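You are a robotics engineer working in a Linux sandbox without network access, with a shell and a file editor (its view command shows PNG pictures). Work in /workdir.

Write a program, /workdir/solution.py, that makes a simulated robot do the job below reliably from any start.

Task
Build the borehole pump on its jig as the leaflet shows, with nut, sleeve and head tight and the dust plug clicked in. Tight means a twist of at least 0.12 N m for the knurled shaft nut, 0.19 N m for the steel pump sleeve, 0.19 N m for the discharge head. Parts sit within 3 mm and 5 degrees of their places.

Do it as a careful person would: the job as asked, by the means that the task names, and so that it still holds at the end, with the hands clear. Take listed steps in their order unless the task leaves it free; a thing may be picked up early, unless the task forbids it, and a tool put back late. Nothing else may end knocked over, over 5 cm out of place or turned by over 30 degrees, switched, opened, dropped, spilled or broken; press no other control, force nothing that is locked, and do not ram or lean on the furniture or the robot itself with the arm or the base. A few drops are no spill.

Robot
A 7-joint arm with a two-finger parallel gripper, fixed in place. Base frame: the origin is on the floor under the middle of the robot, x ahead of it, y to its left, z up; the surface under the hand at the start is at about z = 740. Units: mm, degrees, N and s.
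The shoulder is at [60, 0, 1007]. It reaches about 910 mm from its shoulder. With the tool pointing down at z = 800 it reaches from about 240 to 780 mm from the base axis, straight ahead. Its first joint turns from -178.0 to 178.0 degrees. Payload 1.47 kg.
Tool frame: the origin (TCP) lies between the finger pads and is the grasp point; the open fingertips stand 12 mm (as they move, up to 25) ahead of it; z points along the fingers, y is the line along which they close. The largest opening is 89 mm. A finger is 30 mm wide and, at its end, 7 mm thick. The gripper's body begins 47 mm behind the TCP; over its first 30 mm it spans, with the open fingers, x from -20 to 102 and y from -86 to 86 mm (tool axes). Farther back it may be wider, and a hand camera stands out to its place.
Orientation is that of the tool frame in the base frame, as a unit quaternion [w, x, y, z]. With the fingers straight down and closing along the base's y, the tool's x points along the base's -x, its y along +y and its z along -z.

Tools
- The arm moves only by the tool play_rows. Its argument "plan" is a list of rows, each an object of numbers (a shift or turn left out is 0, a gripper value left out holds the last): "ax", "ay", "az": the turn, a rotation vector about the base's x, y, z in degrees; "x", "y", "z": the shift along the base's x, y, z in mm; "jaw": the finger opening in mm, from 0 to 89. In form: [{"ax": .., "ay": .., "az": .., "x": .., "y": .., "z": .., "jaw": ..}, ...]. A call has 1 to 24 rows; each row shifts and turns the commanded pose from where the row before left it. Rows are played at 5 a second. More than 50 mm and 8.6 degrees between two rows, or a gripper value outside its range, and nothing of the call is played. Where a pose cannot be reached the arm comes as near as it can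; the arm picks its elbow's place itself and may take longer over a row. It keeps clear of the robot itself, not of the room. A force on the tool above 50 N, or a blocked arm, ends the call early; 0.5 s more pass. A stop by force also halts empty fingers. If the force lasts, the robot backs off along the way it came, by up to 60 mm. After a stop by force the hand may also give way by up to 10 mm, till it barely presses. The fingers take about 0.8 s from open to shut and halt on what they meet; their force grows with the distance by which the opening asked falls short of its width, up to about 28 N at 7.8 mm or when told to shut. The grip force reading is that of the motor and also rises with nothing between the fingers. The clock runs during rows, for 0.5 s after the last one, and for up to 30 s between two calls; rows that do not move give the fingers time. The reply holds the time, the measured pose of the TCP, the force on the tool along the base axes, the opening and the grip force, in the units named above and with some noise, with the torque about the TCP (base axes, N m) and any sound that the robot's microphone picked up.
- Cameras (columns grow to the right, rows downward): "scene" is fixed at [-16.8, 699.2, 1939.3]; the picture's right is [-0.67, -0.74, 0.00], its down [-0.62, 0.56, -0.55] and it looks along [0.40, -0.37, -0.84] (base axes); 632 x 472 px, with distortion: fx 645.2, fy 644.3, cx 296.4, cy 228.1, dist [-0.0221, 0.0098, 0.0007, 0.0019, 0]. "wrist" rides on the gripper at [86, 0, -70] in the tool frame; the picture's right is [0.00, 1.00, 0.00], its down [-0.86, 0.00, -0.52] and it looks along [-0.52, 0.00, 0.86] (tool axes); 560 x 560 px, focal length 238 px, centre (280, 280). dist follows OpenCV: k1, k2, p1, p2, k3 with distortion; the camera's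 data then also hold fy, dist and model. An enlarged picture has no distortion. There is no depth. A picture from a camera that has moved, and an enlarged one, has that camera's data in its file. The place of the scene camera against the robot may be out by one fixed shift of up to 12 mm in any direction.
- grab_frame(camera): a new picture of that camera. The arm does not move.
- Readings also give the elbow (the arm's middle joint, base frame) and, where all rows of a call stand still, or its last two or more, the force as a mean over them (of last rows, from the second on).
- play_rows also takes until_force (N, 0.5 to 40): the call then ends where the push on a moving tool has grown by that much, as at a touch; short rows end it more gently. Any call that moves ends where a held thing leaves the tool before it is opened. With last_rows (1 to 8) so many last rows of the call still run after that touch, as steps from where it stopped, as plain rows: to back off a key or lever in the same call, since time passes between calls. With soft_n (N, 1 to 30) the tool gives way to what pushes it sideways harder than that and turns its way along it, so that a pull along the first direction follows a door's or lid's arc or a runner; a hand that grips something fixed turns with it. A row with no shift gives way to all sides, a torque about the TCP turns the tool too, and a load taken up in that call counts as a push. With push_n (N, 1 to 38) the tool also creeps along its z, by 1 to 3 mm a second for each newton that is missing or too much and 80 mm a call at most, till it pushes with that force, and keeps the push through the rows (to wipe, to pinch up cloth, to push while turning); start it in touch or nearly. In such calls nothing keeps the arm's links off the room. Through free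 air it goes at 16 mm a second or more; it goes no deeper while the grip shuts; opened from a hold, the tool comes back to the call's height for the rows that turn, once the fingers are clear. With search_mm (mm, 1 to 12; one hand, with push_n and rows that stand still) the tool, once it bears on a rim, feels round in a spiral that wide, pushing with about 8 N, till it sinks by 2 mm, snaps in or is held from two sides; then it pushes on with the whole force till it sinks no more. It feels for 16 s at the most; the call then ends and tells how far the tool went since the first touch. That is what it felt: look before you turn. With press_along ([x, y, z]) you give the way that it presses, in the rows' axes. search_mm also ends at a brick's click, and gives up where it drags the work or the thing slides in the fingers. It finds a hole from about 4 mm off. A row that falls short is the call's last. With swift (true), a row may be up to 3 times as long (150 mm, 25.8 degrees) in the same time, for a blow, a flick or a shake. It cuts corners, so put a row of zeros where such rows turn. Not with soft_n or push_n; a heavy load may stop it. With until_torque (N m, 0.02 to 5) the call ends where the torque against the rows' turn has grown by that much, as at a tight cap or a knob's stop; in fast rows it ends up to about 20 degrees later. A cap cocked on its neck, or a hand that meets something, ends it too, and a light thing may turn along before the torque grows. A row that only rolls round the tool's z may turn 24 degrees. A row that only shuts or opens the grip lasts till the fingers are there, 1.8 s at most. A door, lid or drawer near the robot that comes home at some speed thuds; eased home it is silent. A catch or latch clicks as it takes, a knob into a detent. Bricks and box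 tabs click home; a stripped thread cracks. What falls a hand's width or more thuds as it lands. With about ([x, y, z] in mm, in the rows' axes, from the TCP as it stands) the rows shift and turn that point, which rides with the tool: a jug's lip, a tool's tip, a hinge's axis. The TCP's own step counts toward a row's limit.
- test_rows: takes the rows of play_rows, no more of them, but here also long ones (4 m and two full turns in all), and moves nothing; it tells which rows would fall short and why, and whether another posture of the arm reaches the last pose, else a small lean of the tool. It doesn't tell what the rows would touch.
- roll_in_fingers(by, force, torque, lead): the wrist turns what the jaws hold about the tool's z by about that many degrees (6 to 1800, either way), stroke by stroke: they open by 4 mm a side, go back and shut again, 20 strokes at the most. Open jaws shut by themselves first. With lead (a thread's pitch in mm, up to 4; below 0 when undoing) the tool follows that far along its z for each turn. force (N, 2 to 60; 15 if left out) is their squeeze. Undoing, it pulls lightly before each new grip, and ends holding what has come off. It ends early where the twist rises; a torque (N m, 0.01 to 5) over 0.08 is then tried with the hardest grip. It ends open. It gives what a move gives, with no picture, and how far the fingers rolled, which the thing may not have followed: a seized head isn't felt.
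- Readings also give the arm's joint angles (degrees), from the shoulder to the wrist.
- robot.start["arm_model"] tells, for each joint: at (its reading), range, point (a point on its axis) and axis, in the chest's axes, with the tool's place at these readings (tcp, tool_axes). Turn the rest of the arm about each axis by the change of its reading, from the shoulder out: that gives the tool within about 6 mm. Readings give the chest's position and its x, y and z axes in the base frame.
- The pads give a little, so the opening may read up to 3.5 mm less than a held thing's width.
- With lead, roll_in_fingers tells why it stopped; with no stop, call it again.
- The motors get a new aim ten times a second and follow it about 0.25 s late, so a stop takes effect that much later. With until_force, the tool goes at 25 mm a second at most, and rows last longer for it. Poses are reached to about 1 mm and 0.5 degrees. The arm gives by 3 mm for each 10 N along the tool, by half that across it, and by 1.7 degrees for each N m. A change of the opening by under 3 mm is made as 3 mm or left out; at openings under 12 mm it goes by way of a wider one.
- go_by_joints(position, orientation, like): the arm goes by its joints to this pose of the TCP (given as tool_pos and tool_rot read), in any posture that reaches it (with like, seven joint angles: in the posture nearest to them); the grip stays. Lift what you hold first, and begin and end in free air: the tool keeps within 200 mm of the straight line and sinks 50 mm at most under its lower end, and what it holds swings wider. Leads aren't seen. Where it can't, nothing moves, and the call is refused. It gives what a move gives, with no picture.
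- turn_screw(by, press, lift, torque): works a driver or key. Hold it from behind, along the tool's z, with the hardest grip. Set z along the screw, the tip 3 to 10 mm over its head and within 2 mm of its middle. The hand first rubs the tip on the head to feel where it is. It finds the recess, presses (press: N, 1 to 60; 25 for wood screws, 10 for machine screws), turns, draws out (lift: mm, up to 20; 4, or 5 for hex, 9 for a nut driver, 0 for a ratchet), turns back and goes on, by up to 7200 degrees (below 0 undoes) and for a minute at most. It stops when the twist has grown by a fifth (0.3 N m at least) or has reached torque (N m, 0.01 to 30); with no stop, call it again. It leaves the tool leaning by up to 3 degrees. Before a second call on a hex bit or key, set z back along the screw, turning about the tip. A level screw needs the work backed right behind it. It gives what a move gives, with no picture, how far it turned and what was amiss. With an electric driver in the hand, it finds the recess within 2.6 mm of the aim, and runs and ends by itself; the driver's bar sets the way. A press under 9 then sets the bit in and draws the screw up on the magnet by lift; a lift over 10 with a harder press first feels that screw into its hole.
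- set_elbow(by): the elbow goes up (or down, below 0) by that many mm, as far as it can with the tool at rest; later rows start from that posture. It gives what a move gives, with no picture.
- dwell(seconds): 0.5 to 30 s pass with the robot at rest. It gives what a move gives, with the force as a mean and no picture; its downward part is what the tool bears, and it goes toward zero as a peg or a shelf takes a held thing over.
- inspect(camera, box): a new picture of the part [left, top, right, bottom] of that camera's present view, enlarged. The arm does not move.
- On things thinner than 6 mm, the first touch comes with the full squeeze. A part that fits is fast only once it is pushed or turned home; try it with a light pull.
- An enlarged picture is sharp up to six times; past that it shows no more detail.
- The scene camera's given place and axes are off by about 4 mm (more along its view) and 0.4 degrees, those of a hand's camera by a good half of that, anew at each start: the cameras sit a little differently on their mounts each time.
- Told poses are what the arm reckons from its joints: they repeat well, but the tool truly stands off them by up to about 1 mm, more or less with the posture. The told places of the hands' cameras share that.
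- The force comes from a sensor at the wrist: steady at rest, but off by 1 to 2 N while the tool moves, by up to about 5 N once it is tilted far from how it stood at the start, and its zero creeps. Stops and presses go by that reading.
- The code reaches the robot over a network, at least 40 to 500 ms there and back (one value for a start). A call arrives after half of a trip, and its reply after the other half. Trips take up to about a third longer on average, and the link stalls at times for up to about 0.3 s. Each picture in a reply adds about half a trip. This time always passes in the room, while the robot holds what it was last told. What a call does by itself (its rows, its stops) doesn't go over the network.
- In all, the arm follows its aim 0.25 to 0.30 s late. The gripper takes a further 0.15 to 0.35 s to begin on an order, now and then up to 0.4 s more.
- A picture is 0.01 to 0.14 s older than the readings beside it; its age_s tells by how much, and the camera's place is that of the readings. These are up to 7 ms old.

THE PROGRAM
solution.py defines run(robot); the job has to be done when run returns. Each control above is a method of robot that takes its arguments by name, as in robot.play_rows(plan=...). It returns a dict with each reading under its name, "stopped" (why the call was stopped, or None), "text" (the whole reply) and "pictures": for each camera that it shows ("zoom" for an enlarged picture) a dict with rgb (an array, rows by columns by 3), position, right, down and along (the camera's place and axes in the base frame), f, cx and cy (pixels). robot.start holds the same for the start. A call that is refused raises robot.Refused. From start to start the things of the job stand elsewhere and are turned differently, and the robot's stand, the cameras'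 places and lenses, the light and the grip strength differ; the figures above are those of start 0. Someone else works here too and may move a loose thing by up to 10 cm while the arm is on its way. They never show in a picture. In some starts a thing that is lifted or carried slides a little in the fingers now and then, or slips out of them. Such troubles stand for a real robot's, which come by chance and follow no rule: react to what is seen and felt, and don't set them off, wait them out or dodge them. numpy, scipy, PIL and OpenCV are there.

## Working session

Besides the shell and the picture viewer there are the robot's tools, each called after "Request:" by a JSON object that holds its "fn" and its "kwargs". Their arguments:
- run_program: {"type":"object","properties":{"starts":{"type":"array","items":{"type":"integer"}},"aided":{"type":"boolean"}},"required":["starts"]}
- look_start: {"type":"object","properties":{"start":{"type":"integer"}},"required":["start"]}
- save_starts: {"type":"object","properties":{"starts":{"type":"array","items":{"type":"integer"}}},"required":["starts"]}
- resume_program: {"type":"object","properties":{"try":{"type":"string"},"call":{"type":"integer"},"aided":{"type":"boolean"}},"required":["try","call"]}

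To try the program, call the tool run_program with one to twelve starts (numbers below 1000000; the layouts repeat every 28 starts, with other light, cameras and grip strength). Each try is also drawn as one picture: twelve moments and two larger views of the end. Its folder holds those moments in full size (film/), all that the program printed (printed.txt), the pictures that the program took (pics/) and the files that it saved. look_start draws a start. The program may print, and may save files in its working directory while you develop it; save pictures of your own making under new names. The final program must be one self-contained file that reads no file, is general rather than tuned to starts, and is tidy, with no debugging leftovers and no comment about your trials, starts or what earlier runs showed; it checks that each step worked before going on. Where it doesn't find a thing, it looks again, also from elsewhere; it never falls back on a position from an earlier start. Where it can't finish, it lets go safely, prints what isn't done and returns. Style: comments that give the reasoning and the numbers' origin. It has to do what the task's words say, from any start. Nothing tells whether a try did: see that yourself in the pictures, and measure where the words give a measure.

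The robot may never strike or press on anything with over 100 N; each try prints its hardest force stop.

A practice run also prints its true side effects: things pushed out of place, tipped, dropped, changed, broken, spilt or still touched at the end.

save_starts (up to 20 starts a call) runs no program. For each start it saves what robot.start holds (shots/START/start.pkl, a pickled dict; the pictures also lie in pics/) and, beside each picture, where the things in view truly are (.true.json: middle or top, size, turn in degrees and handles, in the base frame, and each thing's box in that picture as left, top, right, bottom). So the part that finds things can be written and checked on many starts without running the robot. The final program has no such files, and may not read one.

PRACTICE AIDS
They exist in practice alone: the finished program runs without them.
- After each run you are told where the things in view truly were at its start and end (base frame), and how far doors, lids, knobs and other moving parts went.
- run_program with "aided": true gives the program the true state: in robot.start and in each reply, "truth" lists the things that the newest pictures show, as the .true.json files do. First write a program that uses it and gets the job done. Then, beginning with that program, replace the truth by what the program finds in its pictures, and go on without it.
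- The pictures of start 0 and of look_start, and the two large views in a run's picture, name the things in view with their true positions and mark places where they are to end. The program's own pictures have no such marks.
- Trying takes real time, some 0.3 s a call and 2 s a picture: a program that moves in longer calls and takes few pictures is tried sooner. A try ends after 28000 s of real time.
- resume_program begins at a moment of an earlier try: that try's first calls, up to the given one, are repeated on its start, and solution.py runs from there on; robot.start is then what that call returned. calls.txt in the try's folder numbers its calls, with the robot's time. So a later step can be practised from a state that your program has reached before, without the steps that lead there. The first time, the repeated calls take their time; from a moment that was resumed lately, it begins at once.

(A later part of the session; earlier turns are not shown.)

```bash
cd /workdir; sed -n 420,960p solution.py
```

```text
        strengths.append(strength)
    return np.concatenate(motions), offsets, np.concatenate(strengths)


def edge_score(edges, pose):
    """Mean edge strength on the model's edges, less that a few pixels beside them."""
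    _, offsets, strength = linearised(edges, pose, np.zeros((1, 6)), 0, 6)
    return float(strength[:, np.abs(offsets) <= 0.5].max(1).mean()
                 - 0.5 * strength[:, np.abs(offsets) >= 4].mean())


def slide_to_edges(edges, pose, directions, span):
    """Exhaustive search, `span` mm each way along the directions, for the best overlay."""
    scale = max(view.f / np.linalg.norm(pose.p - view.camera.p) for view, _, _ in edges)
    motion, offsets, strength = linearised(edges, pose, freedoms_of(shifts=directions), 0,
                                           1.7 * span * scale + 2)
    axis = np.linspace(-span, span, min(61, 2 * int(span * scale / 1.5) + 3))
    grid = np.array(list(itertools.product(axis, repeat=len(directions))))
    index = np.clip(np.round((grid @ motion.T - offsets[0]) * 2).astype(int), 0, len(offsets) - 1)
    score = strength[np.arange(len(motion)), index].mean(1)
    return pose.shifted(grid[score.argmax()] @ directions), score.max()


def refine(edges, pose, freedoms, pivot):
    """Weighted least squares onto the nearest edges, with a shrinking window.

    Each row of `freedoms` is a shift and turn in the base frame, scaled to the size that is
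    plausible, so that a freedom which the pictures do not pin down stays near zero."""
    total = np.zeros(len(freedoms))
    for window in (2.5, 1.8, 1.3):
        motion, offsets, strength = linearised(edges, pose, freedoms, pivot, 10)
        step = np.zeros(len(freedoms))
        for _ in range(12):
            found, weight = nearest_edges(offsets, strength, motion @ step, window)
            weighted = motion.T * weight / 10      # neighbouring samples err alike
            step = np.linalg.solve(weighted @ motion + np.eye(len(step)), weighted @ found - total)
        total += step
        pose = nudged(pose, step @ freedoms, pivot)
    return pose


def best_spin(views, kind, pose):
    """The pose turned about its own axis so that the part's polygon lies on its edges."""
    corners, radius, height = POLYGONS[kind][0]
    edges = [(view, *polygon_edges(ring(radius, height, corners), 8)) for view in views]
    trials = [Pose(pose.p, pose.R @ turn([0, 0, spin]))
              for spin in np.arange(-180 / corners, 180 / corners, 1.5)]
    return max(trials, key=lambda trial: edge_score(edges, trial))


def freedoms_of(shifts=(), turns=()):
    return np.array([np.r_[v, 0, 0, 0] for v in shifts] + [np.r_[0, 0, 0, v] for v in turns])


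def polish(views, kind, pose, freedoms, others):
    """A nearly right pose of a part, fitted to the views, with its edge score."""
    if kind in POLYGONS:
        pose = best_spin(views, kind, pose)
        freedoms = np.r_[freedoms, freedoms_of(turns=[5 * pose.axis])]
    edges = edges_in(views, kind, pose, others)
    if not edges:
        return pose, 0.0
    pose = refine(edges, pose, freedoms, HEIGHT[kind] * 0.6)
    return pose, edge_score(edges, pose)


def slid(view, kind, guesses, directions, span, others, keep):
    """The few guesses that overlay a view best, each shifted to its best place."""
    trials = [slide_to_edges([edges], guess, directions, span)
              for guess in guesses for edges in edges_in([view], kind, guess, others)]
    return [pose for pose, _ in sorted(trials, key=lambda trial: -trial[1])[:keep]]


def fit_part(view, kind, guesses, freedoms, span, others=()):
    """Best pose of a part within `span` mm of any of the guesses, with its edge score."""
    sight = unit(guesses[0].p - view.camera.p)
    # The search runs level, unless the view is too flat for that.
    directions = np.eye(3)[:2] if abs(sight[2]) > 0.3 else np.linalg.svd(sight[None])[2][1:]
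    results = [polish([view], kind, pose, freedoms, others)
               for pose in slid(view, kind, guesses, directions, span, others, 3)]
    return max(results, key=lambda result: result[1], default=(guesses[0], 0.0))


def fit_freely(views, kind, groups, span, others):
    """Best pose of a part in views from several sides, with its edge score. The first view is
    from above and places each guess; the others give its height. From above, leans are hard
    to tell apart, so the best two guesses of every group are followed up."""
    coarse = [view.coarse() for view in views]
    freedoms = freedoms_of(shifts=np.eye(3) * 3, turns=np.eye(3) * 6)
    results = []
    for guesses in groups:
        for pose in slid(coarse[0], kind, guesses, np.eye(3)[:2], span, others, 2):
            sight = unit(pose.apply(centre_of(kind)) - views[0].camera.p)
            pose = slide_to_edges(edges_in(coarse, kind, pose, others) or edges_in(views[:1], kind, pose, ()),
                                  pose, sight[None], 10)[0]
            for pictures in (coarse, coarse, views):
                pose, score = polish(pictures, kind, pose, freedoms, others)
            results.append((pose, score))
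    return sorted(results, key=lambda result: -result[1])
# --------------------------------------------------------------------------------------
# The arm and the hand
# --------------------------------------------------------------------------------------

SHOULDER = vec(60, 0, 1007)
STRAIGHT_DOWN = np.diag([1.0, -1.0, -1.0])
# A posture far from the end stops and the singular ones, and how far each joint may leave it.
EASY_POSTURE = vec(0, 10, 0, 95, 0, 70, 0)
EASY_SPREAD = vec(45, 60, 45, 50, 70, 50, 110)


def azimuth_of(point):
    return heading_of(point - SHOULDER)


class Arm:
    """The arm's links for a batch of joint angles, from the model that the robot gives."""

    def __init__(self, start):
        model = start["arm_model"]
        chest = Pose(vec(*start["chest position"]), np.array(start["chest axes"]).T)
        self.at, self.limits = np.array(model["at"]), np.array(model["range"])
        self.points = chest.apply(model["point"])
        self.axes = np.array(model["axis"]) @ chest.R.T
        self.tool = chest * Pose(vec(*model["tcp"]), np.array(model["tool_axes"]).T)

    def forward(self, joints):
        """Each joint's point and axis, the TCP and the tool's axes."""
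        rotation, shift = np.tile(np.eye(3), (len(joints), 1, 1)), np.zeros((len(joints), 3))
        points, axes = [], []
        for i in range(7):
            points.append(rotation @ self.points[i] + shift)
            axes.append(rotation @ self.axes[i])
            rotation = rotation @ turn(np.outer(joints[:, i] - self.at[i], self.axes[i]))
            shift = points[-1] - rotation @ self.points[i]
        return (np.stack(points, 1), np.stack(axes, 1), rotation @ self.tool.p + shift,
                rotation @ self.tool.R)

    def solve(self, poses):
        """Joint angles for each pose with the elbow up, and how awkward they are (inf if the
        pose is out of reach). Damped least squares that leans towards an easy posture."""
        positions, rotations = np.array([t.p for t in poses]), np.array([t.R for t in poses])
        easy = np.tile(EASY_POSTURE, (len(poses), 1))
        easy[:, 0] = [azimuth_of(t.p) for t in poses]
        joints = easy.copy()
        joints[:, 6] = [-orientation_terms(t)[2] for t in poses]
        spread = np.radians(EASY_SPREAD)
        for lean in np.r_[np.full(25, 0.3), np.zeros(6)]:
            points, axes, tcp, tool = self.forward(joints)
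            # Lengths are divided by 300 mm, a link's length, to weigh like angles.
            miss = np.c_[(positions - tcp) / 300,
                         np.radians(rotvec(rotations @ tool.transpose(0, 2, 1)))]
            columns = np.concatenate([np.cross(axes, tcp[:, None] - points) / 300, axes], 2)
            jacobian = columns.transpose(0, 2, 1) * spread
            step = lean * (easy - joints) / EASY_SPREAD
            rest = miss[..., None] - jacobian @ step[..., None]
            step += (jacobian.transpose(0, 2, 1) @ np.linalg.solve(
                jacobian @ jacobian.transpose(0, 2, 1) + 1e-3 * np.eye(6), rest))[..., 0]
            step /= np.maximum(1, 2 * np.abs(step).max(1, keepdims=True))
            joints = np.clip(joints + step * EASY_SPREAD, self.limits[:, 0] + 12, self.limits[:, 1] - 12)
        awkward = np.sum(((joints - easy) / EASY_SPREAD) ** 2, 1)
        return joints, np.where(np.abs(miss).max(1) < 0.003, awkward, np.inf)


def orientation_terms(pose):
    """A hand's orientation, seen from the shoulder, as a twist about the vertical and a swing
    off it. Blending these two never winds the wrist through its end stop."""
    local = turn([0, 0, -azimuth_of(pose.p)]) @ pose.R
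    swing = turn_onto(-UP, local[:, 2])
    return np.r_[rotvec(swing)[:2], heading_of((swing.T @ local)[:, 0])]


def blend(a, b, share):
    """A pose between a and b, on an arc round the shoulder."""
    def terms(pose):
        return np.r_[np.linalg.norm((pose.p - SHOULDER)[:2]), azimuth_of(pose.p), pose.p[2],
                     orientation_terms(pose)]
    radius, azimuth, height, *swing, twist = terms(a) + share * (terms(b) - terms(a))
    position = vec(*SHOULDER[:2], height) + radius * level(azimuth)
    return Pose(position, turn([0, 0, azimuth]) @ turn([*swing, 0]) @ turn([0, 0, twist]) @ STRAIGHT_DOWN)


def steps_between(a, b, stride):
    """Poses from a (left out) to b, at most `stride` mm and 8 degrees apart."""
    probes = [blend(a, b, share) for share in np.linspace(0, 1, 9)]
    longest = max(max(np.linalg.norm(q.p - p.p) / stride, np.linalg.norm(rotvec(q.R @ p.R.T)) / 8)
                  for p, q in zip(probes, probes[1:]))
    count = max(1, math.ceil(8 * longest - 1e-6))
    return [blend(a, b, (i + 1) / count) for i in range(count)]


class Hand:
    """Moves the tool by absolute poses and takes wrist pictures."""

    def __init__(self, robot):
        self.robot = robot
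        self.mount = Pose(np.zeros(3))      # the camera's true frame in its told one
        self.datum = np.zeros(3)            # told places less true ones
        self.snapped = False                # whether a catch has been heard to take
        self.read(robot.start)
        self.aim = self.pose

    def read(self, reply):
        w, x, y, z = reply["tool_rot"]
        self.pose = Pose(vec(*reply["tool_pos"]) - self.datum, Rotation.from_quat([x, y, z, w]).as_matrix())
        self.joints = vec(*reply["joint angles"])
        self.opening = reply["gripper_width"]
        self.snapped |= any(sound in str(reply.get("heard")) for sound in ("snap", "click"))
        self.reply = reply
        return reply

    def shift_datum(self, error):
        self.datum = self.datum + error
        self.pose, self.aim = self.pose.shifted(-error), self.aim.shifted(-error)

    def play(self, poses, jaw=None, **options):
        """Play one row for each pose. Returns why the motion stopped early, or None."""
        for first in range(0, len(poses), 24):
            rows, aim = [], self.aim
            for pose in poses[first:first + 24]:
                # Rows are relative; summing them as they are sent keeps rounding from adding up.
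                values = np.round(np.r_[pose.p - aim.p, rotvec(pose.R @ aim.R.T)], 1)
                rows.append(dict(zip(("x", "y", "z", "ax", "ay", "az"), values.tolist())))
                aim = Pose(aim.p + values[:3], turn(values[3:]) @ aim.R)
            if jaw is not None:
                rows[0]["jaw"] = float(jaw)
            stopped = self.read(self.robot.play_rows(plan=rows, **options))["stopped"]
            self.aim = self.pose if stopped else aim
            if stopped:
                return stopped
        return None

    def move(self, *targets, stride=40, **options):
        poses = [self.aim]
        for target in targets:
            poses += steps_between(poses[-1], target, stride)
        return self.play(poses[1:], **options)

    def swing(self, target, joints):
        """Go to a pose by the joints, which also settles the elbow."""
        x, y, z, w = Rotation.from_matrix(target.R).as_quat().tolist()
        self.read(self.robot.go_by_joints(position=(target.p + self.datum).tolist(),
                                          orientation=[w, x, y, z], like=joints.tolist()))
        self.aim = self.pose if self.reply["stopped"] else target

    def set_jaws(self, opening):
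        self.play([self.aim], jaw=min(max(opening, 0), 89))

    def pause(self):
        self.read(self.robot.dwell(seconds=1))

    def look(self, point, radius):
        """A wrist picture, enlarged to `radius` mm round a point."""
        x, y, depth = (self.pose * CAMERA * self.mount).inverse().apply(point)
        half = radius * WRIST_F * math.sqrt(x * x + y * y + depth * depth) / depth ** 2
        half = round(min(max(half, WRIST_SIZE / MAX_ZOOM / 2), WRIST_SIZE / 2))
        centre = np.clip(np.round(WRIST_SIZE / 2 + WRIST_F * vec(x, y) / depth), half, WRIST_SIZE - half)
        box = np.r_[centre - half, centre + half].astype(int).tolist()
        picture = self.robot.inspect(camera="wrist", box=box)["pictures"]["zoom"]
        return View(picture, self.datum, self.mount, self.opening)


# --------------------------------------------------------------------------------------
# Finding things on the green table
# --------------------------------------------------------------------------------------

# How each kind looks from above, as means and spreads of: its blob's width and length (mm),
# the share of the blob that is solid, and its brightness, redness and blueness as log
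# ratios to the table. Brass and steel spread widely because they mirror the lamp.
LOOKS = {
    "screen": ((63, 66, 0.4, 0.0, 0.18, 0.11), (3, 5, 0.12, 0.3, 0.08, 0.06)),
    "bowl": ((56, 59, 0.9, 0.04, 0.27, 0.16), (3, 5, 0.08, 0.12, 0.06, 0.05)),
    "impeller": ((46, 47, 1.0, 0.37, 0.32, 0.03), (3, 4, 0.08, 0.15, 0.07, 0.07)),
    "diffuser": ((55, 58, 0.9, -0.63, 0.28, 0.15), (3, 5, 0.08, 0.22, 0.06, 0.05)),
    "nut": ((24, 27, 1.0, 0.25, 0.31, -0.15), (2.5, 4, 0.1, 0.35, 0.12, 0.22)),
    "seat": ((57, 61, 1.0, 0.48, 0.3, 0.12), (3, 5, 0.08, 0.15, 0.07, 0.05)),
    "poppet": ((29, 31, 1.0, -0.18, -0.1, 0.55), (3, 4, 0.1, 0.15, 0.12, 0.12)),
    "sleeve": ((62, 147, 0.8, 0.05, 0.23, 0.12), (9, 12, 0.2, 0.3, 0.08, 0.06)),
    "head": ((62, 65, 0.97, 0.25, 0.37, -0.3), (3, 5, 0.1, 0.3, 0.12, 0.2)),
    "plug": ((37, 39, 1.0, -0.33, 1.0, 0.1), (3, 4, 0.08, 0.25, 0.3, 0.08)),
}
GRID = 5.0                  # mm, cells of the table map
GRID_ORIGIN, GRID_SHAPE = vec(0, -1000), (260, 400)
CERTAIN = 2.0               # the score of a thing that was set down or examined from close by


@dataclass(eq=False)
class Thing:
    """Something loose. An "unknown" one is only known by its blob's length and width."""
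    kind: str
    pose: Pose
    score: float = 0.0
    size: tuple = (0.0, 0.0)

    @property
    def middle(self):
        return self.pose.p if self.kind == "unknown" else self.pose.apply(centre_of(self.kind))

    @property
    def lean(self):
        return lean_of(self.pose.axis)

    @property
    def flat(self):
        """Upright or upside down, so that it looks the same from all round."""
        return abs(self.lean - 90) > 84

    def hull(self):
        return self.pose.apply(hull_points(self.kind))


def table_tint(view):
    """The picture as log ratios to the table's colour, which cancels light and colour cast."""
    logs = np.log(cv2.GaussianBlur(view.rgb.astype(np.float32), (0, 0), 0.8) + 6)
    green = logs[..., 1] - (logs[..., 0] + logs[..., 2]) / 2
    return logs - np.median(logs[green >= 0.6 * np.percentile(green, 90)], axis=0)


def foreign_pixels(tint):
    """Pixels that are not bare table: off its hue, or on an edge, since steel mirrors green.
    A grey thing is off by 0.3, and the table's own mottling stays under half the limits."""
    hue = np.hypot(tint[..., 0] - tint[..., 1], tint[..., 2] - tint[..., 1])
    edges = cv2.morphologyEx(tint[..., 1], cv2.MORPH_GRADIENT, np.ones((3, 3), np.uint8))
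    return (hue > 0.2) | (edges > 0.22)


def grown(mask, pixels):
    return cv2.dilate(mask.astype(np.uint8), np.ones((2 * pixels + 1,) * 2, np.uint8)) > 0


def box_corners(low, high):
    return np.stack(np.meshgrid(*zip(low, high)), -1).reshape(-1, 3)


def hulls(point_sets):
    """The mask that the convex hulls of some sets of pixels cover."""
    mask = np.zeros((WRIST_SIZE, WRIST_SIZE), np.uint8)
    for pixels in filter(len, point_sets):
        cv2.fillConvexPoly(mask, cv2.convexHull(np.round(np.clip(pixels, -2e4, 2e4)).astype(np.int32)), 1)
    return mask > 0


def silhouette(view, solids):
    """The pixels that some convex solids, each given by its corners, cover."""
    return hulls([view.project(corners) for corners in solids])


def rectangle_round(view, mask, height):
    """Middle, width, length and heading of the smallest rectangle round a mask's pixels."""
    hull = cv2.convexHull(np.argwhere(mask)[:, ::-1].astype(np.int32))
    outline = view.on_plane(hull, height)[:, :2].astype(np.float32)
    middle, (a, b), heading = cv2.minAreaRect(outline)
    return vec(*middle, TABLE), min(a, b), max(a, b), heading + (90 if b > a else 0)


def table_freedoms(thing):
    """How a part can move on the table: one that leans or lies can also swivel."""
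    return freedoms_of(shifts=np.eye(3)[:2] * 3, turns=[] if thing.flat else [3 * UP])


def blobs_of(mask):
    """The connected pieces of a mask that are larger than specks."""
    _, labels, stats, _ = cv2.connectedComponentsWithStats(grown(mask, 1).astype(np.uint8))
    return [(labels == label) & mask for label in np.flatnonzero(stats[1:, cv2.CC_STAT_AREA] > 100) + 1]


def looks_of(view, tint, foreign, blob):
    """A blob's middle and heading, and its looks in the terms of LOOKS."""
    middle, width, length, heading = rectangle_round(view, blob, TABLE + 12)
    colour = np.median(tint[blob], 0) - np.median(tint[grown(blob, 15) & ~foreign], 0)
    hull = cv2.convexHull(np.argwhere(blob).astype(np.int32))
    return middle, heading, vec(width, length, blob.sum() / max(cv2.contourArea(hull), 1), colour[1],
                                colour[0] - colour[1], colour[2] - colour[1])


def is_stain(looks):
    return looks[0] < 8 or math.hypot(*looks[4:]) < 0.1


def oddness(kind, looks):
    """Each term's squared distance from the kind's looks, in spreads."""
    mean, spread = LOOKS[kind]
    return ((looks - mean) / spread) ** 2


def identify(view, blob, middle, heading, looks):
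    """The part that a blob shows, by its looks and then by its edges."""
    best = Thing("unknown", Pose(middle, turn([0, 0, heading])), 0.0, (looks[1], looks[0]))
    for kind in LOOKS:
        odd = oddness(kind, looks).sum()
        if odd < 16:
            lean = 90 if kind == "sleeve" else 0
            place = rectangle_round(view, blob, TABLE + axis_height(kind, lean, HEIGHT[kind] * 0.45))[0]
            guess = Thing(kind, resting(kind, place, heading, lean))
            pose, score = fit_part(view, kind, [guess.pose], table_freedoms(guess), 6)
            score += 0.3 - 0.02 * odd
            if score > max(best.score, 0.4):
                best = Thing(kind, pose, score)
    return best


class Scene:
    """What is known of the table: the jig, the loose things, the leaflet and bare places."""

    def __init__(self):
        self.jig = None
        self.fitted = []        # (kind, pose) of the parts on the jig
        self.things = []
        self.leaflet = None     # the ends of its front edge, once the survey is through
        self.bare = np.zeros(GRID_SHAPE, bool)
        self.paper = np.zeros(GRID_SHAPE, bool)
        cells = np.indices(GRID_SHAPE).transpose(1, 2, 0) * GRID + GRID_ORIGIN
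        self.cells = np.dstack([cells, np.full(GRID_SHAPE, TABLE)])

    def of_kind(self, kind):
        return [thing for thing in self.things if thing.kind == kind]

    def forget(self, thing):
        self.things = [other for other in self.things if other is not thing]

    def pump_columns(self):
        """Radius and top of the columns that enclose the jig's body and what is built on it."""
        columns = [(30.1, TABLE + 12), (27, TABLE + 42), (7, TABLE + HEIGHT["jig"])] \
            + [(RADIUS[kind], pose.p[2] + HEIGHT[kind]) for kind, pose in self.fitted]
        return [a for a in columns if not any(b != a and b[0] >= a[0] and b[1] >= a[1] for b in columns)]

    def pump_top(self):
        return max(top for _, top in self.pump_columns())

    def on_pump(self, point):
        return self.jig is not None and apart(point, self.jig.p) < 25

    def hiders(self):
        """What may hide edges of a part on the pump."""
        return [("jig", self.jig), *self.fitted[-2:]]

    def jig_solids(self):
        """The plate and the pump, each 2.5 mm oversize for blur and the camera's error."""
        solids = [box_corners(-PLATE * (1, 1, 0) - 2.5, PLATE + 2.5)] \
            + [np.r_[ring(radius + 2.5, PLATE[2], 16), ring(radius + 2.5, top + 2.5 - TABLE, 16)]
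               for radius, top in self.pump_columns()]
        return [self.jig.apply(corners) for corners in solids]

    def find_jig(self, view):
        """The jig's plate is a dark blue rectangle in a blob far smaller than the leaflet."""
        tint = table_tint(view)
        count, labels = cv2.connectedComponents(foreign_pixels(tint).astype(np.uint8))
        blue = (tint[..., 2] - tint[..., 1] > 0.22) & (tint[..., 2] - tint[..., 0] > 0.06)
        blue = cv2.morphologyEx(blue.astype(np.uint8), cv2.MORPH_OPEN, np.ones((5, 5), np.uint8)) > 0
        for label in range(1, count):
            blob = labels == label
            if (blob & blue).sum() > max(2000, 0.25 * blob.sum()):
                middle, width, length, heading = rectangle_round(view, blob & blue, TABLE + PLATE[2])
                if max(abs(width - 2 * PLATE[0]), abs(length - 2 * PLATE[1])) < 10:
                    self.jig = Pose(middle, turn([0, 0, wrap(heading - 90, 180)]))

    def update(self, view):
        """Take in a picture from above: forget what is gone, add what is new. Returns the
        middle and looks of each patch that the map did not explain beforehand."""
        tint = table_tint(view)
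        foreign = foreign_pixels(tint)
        hand = silhouette(view, [view.tool.apply(box_corners(low - 2, high + 2))
                                 for low, high in hand_boxes(view.opening)[:7]])
        jig = silhouette(view, self.jig_solids())
        unseen = grown(np.pad(hand[2:-2, 2:-2], 2, constant_values=True), 2)
        bare = ~foreign & ~unseen & ~jig
        self.bare |= self.mapped(view, bare)
        self.things = [thing for thing in self.things if not self.gone(view, bare, thing)]
        known, certain = (grown(silhouette(view, [thing.hull() for thing in self.things
                                                  if thing.score > least]), 4) for least in (0, CERTAIN - 0.1))
        # The table is convex, so what lies outside the hull of its bare pixels is floor or wall.
        floor = ~hulls([np.argwhere(~grown(~bare, 3))[:, ::-1]]) & ~grown(unseen, 8)
        patches = []
        for blob in blobs_of(foreign & ~hand & ~jig & ~floor & ~self.leaflet_seam(view)):
            paper = blob & (tint[..., 1] > 0.15)
            if blob.sum() > 12000 and paper.sum() > 0.4 * blob.sum() \
                    and rectangle_round(view, paper, TABLE)[1] > 90:
                self.paper |= self.mapped(view, paper)
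            elif not (blob & unseen).any():
                middle, heading, looks = looks_of(view, tint, foreign, blob)
                if not is_stain(looks) and certain[blob].mean() < 0.5:
                    self.add(identify(view, blob, middle, heading, looks))
                patches += [looks_of(view, tint, foreign, piece) for piece in blobs_of(blob & ~known)]
        return [(middle, looks) for middle, _, looks in patches if not is_stain(looks)]

    def leaflet_seam(self, view):
        """A strip along the leaflet's foot, which parts it from things that lie against it.
        The map's coarse cells put that foot up to 12 mm too far back."""
        if self.leaflet is None:
            return hulls([])
        a, b = np.c_[self.leaflet, [TABLE] * 2]
        along = unit(b - a)
        front = np.cross(UP, along) * np.sign(np.cross(UP, along) @ (SHOULDER - a))
        return silhouette(view, [[end + depth * front for end in (a - 20 * along, b + 20 * along)
                                  for depth in (0, 15)]])

    def mapped(self, view, mask):
        """A picture's mask on the table map."""
        pixels = view.project(self.cells).astype(np.float32)
        return cv2.remap(mask.astype(np.uint8), pixels[..., 0], pixels[..., 1], cv2.INTER_NEAREST) > 0

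    @staticmethod
    def gone(view, bare, thing):
        """Whether bare table shows where a good share of a thing's upper edge should be."""
        if thing.kind == "unknown":
            points = thing.pose.apply(ring(thing.size[1] / 4, 10, 24))
        elif thing.kind == "sleeve" and not thing.flat:
            points = thing.pose.apply(np.outer(np.linspace(0.1, 0.9, 24) * HEIGHT[thing.kind], UP))
        else:
            points = max((thing.pose.apply(ring(radius, height, 24)) for radius, height in OUTLINE[thing.kind]
                          if radius == RADIUS[thing.kind]), key=lambda rim: rim[:, 2].mean())
        pixels = np.clip(np.round(view.project(points)).astype(int), 0, WRIST_SIZE - 1)
        return np.mean(~grown(~bare, 3)[pixels[:, 1], pixels[:, 0]]) > 0.4

    def add(self, new):
        """Of two sightings at one place the later one counts, unless it is clearly poorer."""
        def overlap(a, b):
            radii = [RADIUS.get(thing.kind, 20) for thing in (a, b)]
            return apart(a.middle, b.middle) < (max(radii) + 4 if "unknown" in (a.kind, b.kind) else 0.8 * max(radii))

        rivals = [old for old in self.things if overlap(old, new)]
        if all(new.score >= old.score - (0.1 if old.kind == new.kind else 0) for old in rivals):
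            self.things = [old for old in self.things if old not in rivals] + [new]

    def leaflet_foot(self):
        """The two ends of the leaflet's front edge: the longest side of its footprint that
        faces the robot. Its picture covers more table than it stands on, so bare cells carve it."""
        footprint = cv2.morphologyEx((self.paper & ~self.bare).astype(np.uint8), cv2.MORPH_OPEN,
                                     np.ones((2, 2), np.uint8)) > 0
        if footprint.sum() < 50:
            return None
        hull = cv2.convexHull(self.cells[footprint][:, :2].astype(np.float32))
        corners = cv2.approxPolyDP(hull, 1.5 * GRID, True)[:, 0].astype(float)
        ends = np.stack([corners, np.roll(corners, -1, axis=0)], 1)
        return max(ends, key=lambda e: np.dot(unit(e[0] - SHOULDER[:2]), (e[0] - e[1])[::-1] * (1, -1)))


# --------------------------------------------------------------------------------------
# Keeping clear of things
# --------------------------------------------------------------------------------------

AMPLE = 40.0        # mm; more room than this is not told apart
```

```bash
cd /workdir; sed -n 960,1350p solution.py
```

```text
AMPLE = 40.0        # mm; more room than this is not told apart
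CARRY = 45          # mm under a carried part: just over the tallest small one
ENTRY = 9           # mm under a part that is brought over the pump
BY_PUMP = 110       # mm from the pump's axis to where a part falls clear of the plate's corner
# Balls that enclose the arm's outline: along the tool's axis behind the TCP, and (back, aside)
# from the sixth joint, round which the forearm curves out to one side.
BALL = 50.0
WRIST_BALLS = (165, 205, 247)
FOREARM_BALLS = [(0, 35), (0, -45), (45, -50), (90, -40), (135, -15), (180, 0), (225, 0), (270, 0), (315, 0)]


@dataclass
class Block:
    """An obstacle: a column on a rectangle of half sizes `half`, widened by `rounding`.
    Fingers pass a `fitting` one by design, so only the rest of the hand has to avoid it."""
    foot: Pose
    top: float
    half: tuple = (0.0, 0.0)
    rounding: float = 0.0
    fitting: bool = False

    def distance(self, points):
        outside = np.abs((points - self.foot.p) @ self.foot.R[:, :2]) - self.half
        beside = np.linalg.norm(np.maximum(outside, 0), axis=1) + np.minimum(outside.max(1), 0) \
            - self.rounding
        above = points[:, 2] - self.top
        return np.where((beside > 0) & (above > 0), np.hypot(beside, above), np.maximum(beside, above))


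def block_of(thing):
    if thing.kind == "unknown":
        # Nothing here is taller than it is long.
        return Block(thing.pose, TABLE + min(thing.size[0], 62), np.divide(thing.size, 2))
    foot = Pose(vec(*thing.middle[:2], TABLE), turn([0, 0, heading_of(thing.pose.axis)]))
    hull = foot.inverse().apply(thing.hull())
    if thing.flat:
        return Block(foot, TABLE + hull[:, 2].max(), rounding=RADIUS[thing.kind])
    return Block(foot, TABLE + hull[:, 2].max(), np.abs(hull[:, :2]).max(0))


def blocks_of(scene, without=None, fitting=False):
    """Everything on the table as obstacles; `fitting` lets the fingers work on the pump."""
    blocks = [block_of(thing) for thing in scene.things if thing is not without]
    if scene.jig:
        blocks.append(Block(scene.jig, TABLE + PLATE[2], PLATE[:2]))
        blocks += [Block(scene.jig * Pose(vec(x, y, 0)), TABLE + BOLT_TOP, rounding=BOLT_RADIUS)
                   for x, y in BOLTS]
        blocks += [Block(scene.jig, top, rounding=radius, fitting=fitting)
                   for radius, top in scene.pump_columns()]
    ends = scene.leaflet_foot()
    if ends is not None:
        # The leaflet is 270 mm high and leans back by 33 degrees; these steps enclose it.
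        along = ends[1] - ends[0]
        edge = Pose(vec(*ends.mean(0), TABLE), turn([0, 0, heading_of(along) - 90]))
        back = np.sign(edge.R[:, 0] @ (edge.p - SHOULDER))
        for step in range(8):
            depth = 340 - 20 * step
            blocks.append(Block(edge * Pose(vec(back * (330 - depth / 2), 0, 0)), TABLE + 35 * (step + 1),
                                (depth / 2, np.linalg.norm(along) / 2 + 15)))
    return blocks


@lru_cache(maxsize=None)
def hand_points(opening):
    """Points on the hand's surface, the room each needs, and which belong to the fingers."""
    points, is_finger = [], []
    for index, (low, high) in enumerate(hand_boxes(opening)):
        spacing = 7 if index < 4 else 14
        grid = np.stack(np.meshgrid(*(np.linspace(a, b, math.ceil((b - a) / spacing) + 1)
                                      for a, b in zip(low, high))), -1).reshape(-1, 3)
        points.append(grid[np.any((grid == low) | (grid == high), axis=1)])
        is_finger += [index < 4] * len(points[-1])
    # The fingers' shape is known to a millimetre or two, the rest of the hand less well.
    return np.concatenate(points), np.where(is_finger, 2.0, 6.0), np.array(is_finger)


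def room_for(arm, joints, opening, blocks, load=None):
    """For each posture, the least spare room of the hand, the forearm and a held part."""
    links, axes, tcp, tool = arm.forward(joints)
    local, needed, is_finger = hand_points(round(opening))
    if load is not None:
        local, needed = np.r_[local, load], np.r_[needed, np.full(len(load), 2.0)]
        is_finger = np.r_[is_finger, np.ones(len(load), bool)]
    wrist = [tcp - tool[:, :, 2] * back for back in WRIST_BALLS]
    forearm = [links[:, 4] - axes[:, 4] * back + axes[:, 5] * aside for back, aside in FOREARM_BALLS]
    points = np.concatenate([local @ tool.transpose(0, 2, 1) + tcp[:, None], np.stack(wrist + forearm, 1)], 1)
    # The forearm gets more to spare, because the arm picks its own elbow while rows play.
    needed = np.r_[needed, [BALL + 10] * len(wrist), [BALL + 22] * len(forearm)]
    is_finger = np.r_[is_finger, [False] * len(wrist + forearm)]
    lowest = points[..., 2] - needed
    room = np.minimum(np.where(is_finger, lowest + 1, lowest) - TABLE + AMPLE * is_finger, AMPLE)
    room[is_finger & (points[..., 2] < TABLE + 1.5)] = -1
    for block in blocks:
        reach = math.hypot(*block.half) + block.rounding + AMPLE + needed
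        near = (lowest < block.top + AMPLE) & (np.abs(points[..., 0] - block.foot.p[0]) < reach) \
            & (np.abs(points[..., 1] - block.foot.p[1]) < reach) & ~(is_finger & block.fitting)
        room[near] = np.minimum(room[near], block.distance(points[near]) - needed[np.nonzero(near)[1]])
    return room.min(1)


def rate(arm, poses, opening, blocks, lift):
    """The cost of working at each pose, coming down from `lift` mm above; inf if it can't be."""
    joints, awkward = arm.solve(poses + [pose.shifted(lift * UP) for pose in poses])
    cost = np.maximum(awkward[:len(poses)], awkward[len(poses):])
    reached = np.isfinite(cost)
    if reached.any():
        room = room_for(arm, joints[:len(poses)][reached], opening, blocks)
        cost[reached] += np.where(room > 0, 12 * np.exp(-np.maximum(room, 0) / 5), np.inf)
    return cost


def cheapest(costs, count):
    """The indices of up to `count` finite costs, lowest first."""
    return [i for i in np.argsort(costs)[:count] if np.isfinite(costs[i])]


def route(arm, start, start_joints, goal, opening, blocks, load):
    """A way from one pose to another: up, across in short swings of the joints, and down.

    Returns the poses at the height of travel with their joint angles, for the lowest height
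    that leaves ample room, or None. Where the arm can't rise straight over a far pose, it
    leaves it on a ramp."""
    def raised(pose, height):
        if pose.p[2] >= height:
            return pose
        upright = hand_axes(azimuth_of(pose.p) + orientation_terms(pose)[2], 0)
        trials = [Pose(pose.p + turn([0, 0, azimuth_of(pose.p)]) @ vec(-inward, aside, height - pose.p[2]), axes)
                  for axes in (pose.R, upright) for inward in (0, 25, 50, 100, 150)
                  for aside in (0, 90, -90, 180, -180)]
        cost = arm.solve(trials)[1] + [apart(trial.p, pose.p) / 25 + 5 * (trial.R is upright) for trial in trials]
        for i in cheapest(cost, 20):
            # Obstacles are columns, so a plumb ramp is as free as its lower end; others are checked.
            if i == 0:
                return trials[i]
            ramp, awkward = arm.solve([blend(pose, trials[i], share) for share in np.linspace(0.1, 0.9, 9)])
            if np.isfinite(awkward).all() and room_for(arm, ramp, opening, blocks, load).min() > 0:
                return trials[i]
        return None

    best, best_room = None, 5.0
    for height in (900, 960, 1010, 1060, 1110, 1160):
        first, last = raised(start, height), raised(goal, height)
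        if first is None or last is None:
            continue
        # Swings this short keep the tool well within the bounds that go_by_joints accepts.
        count = math.ceil(max(np.linalg.norm(last.p - first.p) / 420, 1e-9,
                              abs(orientation_terms(last)[2] - orientation_terms(first)[2]) / 110))
        stops = [blend(first, last, i / count) for i in range(count + 1)]
        joints, awkward = arm.solve(stops)
        if first is start:
            joints[0], awkward[0] = start_joints, 0
        if not np.isfinite(awkward).all():
            continue
        swings = np.concatenate([np.linspace(a, b, 12) for a, b in zip(joints, joints[1:])])
        room = room_for(arm, swings, opening, blocks, load).min()
        if room > best_room:
            best, best_room = (stops, joints), room
            if room > AMPLE - 5:
                break
    return best


def carry_terms(tool):
    """A hand's heading off the azimuth, the slope of its jaws and its tilt. Blending these
    keeps an upright part upright."""
    heading, slope, pitch = Rotation.from_matrix(tool.R @ STRAIGHT_DOWN).as_euler("ZXY", degrees=True)
    return vec(wrap(heading - azimuth_of(tool.p)), slope, pitch)


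def with_twist(costs, twists, tool):
    """Costs of goals, raised by how far the hand has to turn to get there from a pose."""
    return costs + np.abs(twists - carry_terms(tool)[0]) / 60


def carry_path(scene, start, goal, load, via, low):
    """Tool poses that carry a part by way of `via` with its underside `low` over the table.
    It only rises within BY_PUMP of the pump. Also returns the part's middles and undersides."""
    middle = (load.min(0) + load.max(0)) / 2
    a, b = start.apply(middle), goal.apply(middle)
    places = np.r_[np.linspace(a, via, 40), np.linspace(via, b, 40)]
    ends = [tool.apply(load)[:, 2].min() for tool in (start, goal)]
    high = max(scene.pump_top() + ENTRY, *ends)
    places[:, 2] = np.where(apart(places, scene.jig.p) < BY_PUMP, high, TABLE + low)
    places = np.r_[[vec(*a[:2], ends[0])], places, [vec(*b[:2], ends[1])]]
    run = np.r_[0, np.cumsum(np.linalg.norm(np.diff(places, axis=0), axis=1) + 1e-6)]
    first, last = carry_terms(start), carry_terms(goal)
    shares = np.linspace(0, 1, 2 + int(max(run[-1] / 20, np.abs(last - first).max() / 5)))[1:]
    places = np.column_stack([np.interp(shares * run[-1], run, column) for column in places.T])
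    tools = []
    for place, share in zip(places, shares):
        terms = first + share * (last - first) + (azimuth_of(place), 0, 0)
        axes = Rotation.from_euler("ZXY", terms, degrees=True).as_matrix() @ STRAIGHT_DOWN
        tools.append(Pose(place - vec(*(axes @ middle)[:2], (load @ axes[2]).min()), axes))
    return tools[:-1] + [goal], places


def low_route(arm, scene, start, goal, opening, load):
    """A way to carry a part, or None. A part may slip at any time, so it is kept low and over
    bare table, where a fall does no harm."""
    blocks = blocks_of(scene)
    across = np.cross(UP, goal.p - start.p + 1e-6)
    radius = np.ptp(load, axis=0).max() / 2
    paths = []
    for aside, low in itertools.product((0, 50, -50, 100, -100, 170, -170), (CARRY, 75, 110)):
        via = (start.p + goal.p) / 2 + aside * unit(across)
        tools, places = carry_path(scene, start, goal, load, via, low)
        over_things = np.min([block.distance(places * (1, 1, 0)) for block in blocks], axis=0) < radius
        paths.append((np.sum((1 + 2 * over_things) * (places[:, 2] - TABLE)), tools))
    for _, tools in sorted(paths, key=lambda path: path[0]):
        joints, awkward = arm.solve(tools)
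        if np.isfinite(awkward).all() and np.abs(np.diff(joints, axis=0)).max(initial=0) < 25 \
                and room_for(arm, joints, opening, blocks, load).min() > 3:
            return tools
    return None


# --------------------------------------------------------------------------------------
# Calibrating the wrist camera on the jig
# --------------------------------------------------------------------------------------

def match_jig(view, jig):
    """Model points of the jig with the picture's edge (pixel, normal, weight) for each."""
    edges = visible_edges(view, "jig", jig)
    _, points, tangents = edges
    pose, _ = slide_to_edges([edges], jig, np.eye(3)[:2], 5)
    # Any rigid change may be needed to lie on the picture; the bundle decides what it means.
    freedoms = freedoms_of(shifts=np.eye(3) * 2, turns=np.diag([0.5, 0.5, 1.0]))
    pose = refine([edges], pose, freedoms, float(points[:, 2].mean()))
    pixels, normals = edge_normals(view, pose.apply(points), tangents @ pose.R.T)
    found, weight = nearest_edges(*edge_strength(view, pixels, normals, 5), np.zeros(len(points)), 1.3)
    return points, pixels + normals * found[:, None], normals, weight


def jig_pose(terms):
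    return Pose(terms[:3], turn([0, 0, terms[3]]))


def adjust_bundle(views, matches, jig):
    """The camera mount and the jig's pose that explain all views best, and the error in mm."""
    def misfits(terms):
        mount, pose = mount_pose(terms[:6]), jig_pose(terms[6:])
        for view, (points, pixels, normals, weight) in zip(views, matches):
            view.camera = view.told * mount
            world = pose.apply(points)
            size = np.linalg.norm(world - view.camera.p, axis=1) / view.f
            yield np.sum((view.project(world) - pixels) * normals, 1) * size, weight / (weight.sum() + 20)

    def residuals(terms):
        # A view counts like a dozen independent edges good to 0.3 mm, the arm's own error.
        # The priors are the mount's stated errors and the table's height.
        priors = np.r_[terms[:3] / (2.5, 2.5, 5), terms[3:6] / 0.5, (terms[8] - TABLE) / 1.5]
        return np.concatenate([miss * np.sqrt(12 * share) / 0.3 for miss, share in misfits(terms)]
                              + [priors])

    terms = least_squares(residuals, np.r_[np.zeros(6), jig.p, heading_of(jig.R[:, 0])]).x
    errors = [math.sqrt(np.sum(miss ** 2 * share)) for miss, share in misfits(terms)]
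    return mount_pose(terms[:6]), jig_pose(terms[6:]), np.array(errors)


# --------------------------------------------------------------------------------------
# Grips
# --------------------------------------------------------------------------------------

# Width between the jaws, and how high over the part's foot the fingers' lowest corner stays:
# above the spigot, the flange or the vanes, so that it clears whatever the part nests in.
GRIPS = {"screen": (60, 6), "bowl": (54, 7), "impeller": (19, 13), "diffuser": (54, 5.5),
         "nut": (22, 3), "seat": (54, 8), "poppet": (12, 13.5), "sleeve": (60, 106),
         "head": (60, 6), "plug": (34, 8)}
APPROACH, RELEASE = 10, 8       # mm that the jaws open beyond the part's width
HOVER = 55                      # mm over a grip, enough to clear the tallest small part
# Tilts of the hand. Upright, its palm would land on the shaft, which sticks out up to 143 mm.
# Beyond -35 the camera would meet the table, and beyond 62 the hand's body would.
TILTS = (0, 20, 35, 47, 53, 58, 62)
ALL_TILTS = (-35, -20, *TILTS)


@dataclass
class Grip:
    """A way to take a part. Grips of one style hold it alike, but for its spin."""
    kind: str
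    style: tuple
    part: Pose
    tool: Pose
    width: float
    extra: float = 0.0      # more opening, for a hand that comes down with one finger overhanging

    def opening(self, gap):
        return self.width + self.extra + gap

    @property
    def in_hand(self):
        return self.tool.inverse() * self.part

    def tool_for(self, target):
        """The tool's pose that puts the part at a target."""
        return target * self.in_hand.inverse()

    def resembles(self, other):
        offset = self.tool.inverse() * other.tool
        return np.linalg.norm(offset.p) < 20 and np.linalg.norm(rotvec(offset.R)) < 25


def spun(pose, pitch=10):
    """A pose at all turns about its own axis."""
    return [Pose(pose.p, pose.R @ turn([0, 0, spin])) for spin in range(0, 360, pitch)]


def tool_on_top(kind, heading, tilt):
    """The tool's pose for gripping a part that stands at the origin. A tilted hand holds it
    with the pads' lower corner, so that the fingers stay off the table."""
    width, low = GRIPS[kind]
    axes, tip = hand_axes(heading, tilt), finger_tip(width)
    anchor = axes @ vec(-np.clip(tilt / 3, -9, 9), 0, tip - 6)
    corner = axes @ vec(-15 * np.sign(tilt), 0, tip)
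    return Pose(vec(-anchor[0], -anchor[1], low - corner[2]), axes)


def grips_on_top(thing, tilts):
    """Grips with which a part can be stood upright. The hand comes straight down, so on a
    leaning part only those with nearly level jaws will do."""
    frame = Pose(thing.pose.p, turn_onto(UP, thing.pose.axis))
    first = heading_of(thing.pose.axis)
    grips = [Grip(thing.kind, (tilt,), thing.pose, frame * tool_on_top(thing.kind, first + heading, tilt),
                  GRIPS[thing.kind][0]) for tilt in tilts for heading in range(0, 360, 10)]
    return [grip for grip in grips if abs(grip.tool.R[2, 1]) < 0.11 and thing.lean < 100]


def tool_across(roll, tilt):
    """The tool's pose for gripping the sleeve at the origin round its middle. The fingertips
    pass its axis by 10 mm, or by less when the hand is rolled and one finger is lower."""
    axes = hand_axes(roll, tilt)
    anchor = axes @ vec(0, 0, finger_tip(GRIPS["sleeve"][0]) - 10 + abs(roll) / 6)
    return Pose(centre_of("sleeve") - anchor, axes)


def grips_across(thing, either_end):
    """Grips round the sleeve's middle. A lying one is taken so that its axis can be stood up;
    with `either_end`, also so that its other end comes up. Tilted under 60 degrees from that
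    axis, the palm would meet the sleeve's end."""
    if thing.flat:
        poses, rolls = spun(resting("sleeve", thing.middle, 0, 0)), [0]
    else:
        poses, rolls = [], range(-30, 31, 10)
        for axis in (thing.pose.axis, -thing.pose.axis)[:1 + either_end]:
            axes = turn([0, 0, heading_of(axis)]) @ turn([0, lean_of(axis), 0])
            poses.append(Pose(thing.middle - axes @ centre_of("sleeve"), axes))
    return [Grip("sleeve", (roll, tilt), pose, pose * tool_across(roll, tilt), GRIPS["sleeve"][0],
                 extra=0.55 * abs(roll))
            for pose in poses for roll in rolls for tilt in (60, 70, 80, 90)]


def over_table(tool, opening):
    """The hand's spare height over the table."""
    points, needed, _ = hand_points(round(opening))
    return np.min(tool.apply(points)[:, 2] - needed) - TABLE


def grips_on_rim(thing, lean, gap):
    """Grips across a fallen part's widest ring with which it can be let go at a smaller lean,
    `gap` over the table. The pads' best spot depends on the tilts; the roomiest few are kept."""
    kind, width = thing.kind, 2 * RADIUS[thing.kind]
    band = [height for radius, height in OUTLINE[kind] if radius == RADIUS[kind]]

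    def pose_towards(heading):
        axes = turn([0, 0, heading]) @ turn([0, 180 if thing.flat else thing.lean, 0])
        return Pose(thing.middle - axes @ centre_of(kind), axes)

    pose, styles = pose_towards(0), []
    for style in itertools.product((0, 180), range(-35, 63, 7), (-9, -4.5, 0, 4.5, 9),
                                   np.linspace(min(band), max(band), 3)):
        side, tilt, across, along = style
        axes = hand_axes(side, tilt)
        tool = Pose(pose.apply(along * UP) - axes @ vec(across, 0, finger_tip(width) - 5), axes)
        local = pose.inverse() * tool
        spare = min(over_table(tool, width + APPROACH), over_table(tool, width),
                    over_table(resting(kind, pose.p, 0, lean) * local, width) + gap)
        if spare > 0.3:
            styles.append((min(spare, 4) - abs(along - np.mean(band)) / 4 - abs(across) / 20, style, local))
    headings = range(0, 360, 15) if thing.flat else [heading_of(thing.pose.axis)]
    styles.sort(key=lambda entry: -entry[0])
    best = [entry for side in (0, 180) for entry in [e for e in styles if e[1][0] == side][:4]]
    return [Grip(kind, style, pose, pose * local, width)
            for _, style, local in best for pose in map(pose_towards, headings)]


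def righting_leans(thing):
    """Leans at which to let a fallen part go so that it settles nearer to upright, best first.
    Each is 8 degrees clear of where the part would topple the other way."""
    settled = settled_leans(thing.kind)
    leans = [lean for lean in sorted({*range(0, 170, 10), *settled})
             if settled[min(lean + 8, 180)] < thing.lean - 15 or lean == settled[lean] < thing.lean - 15]
```

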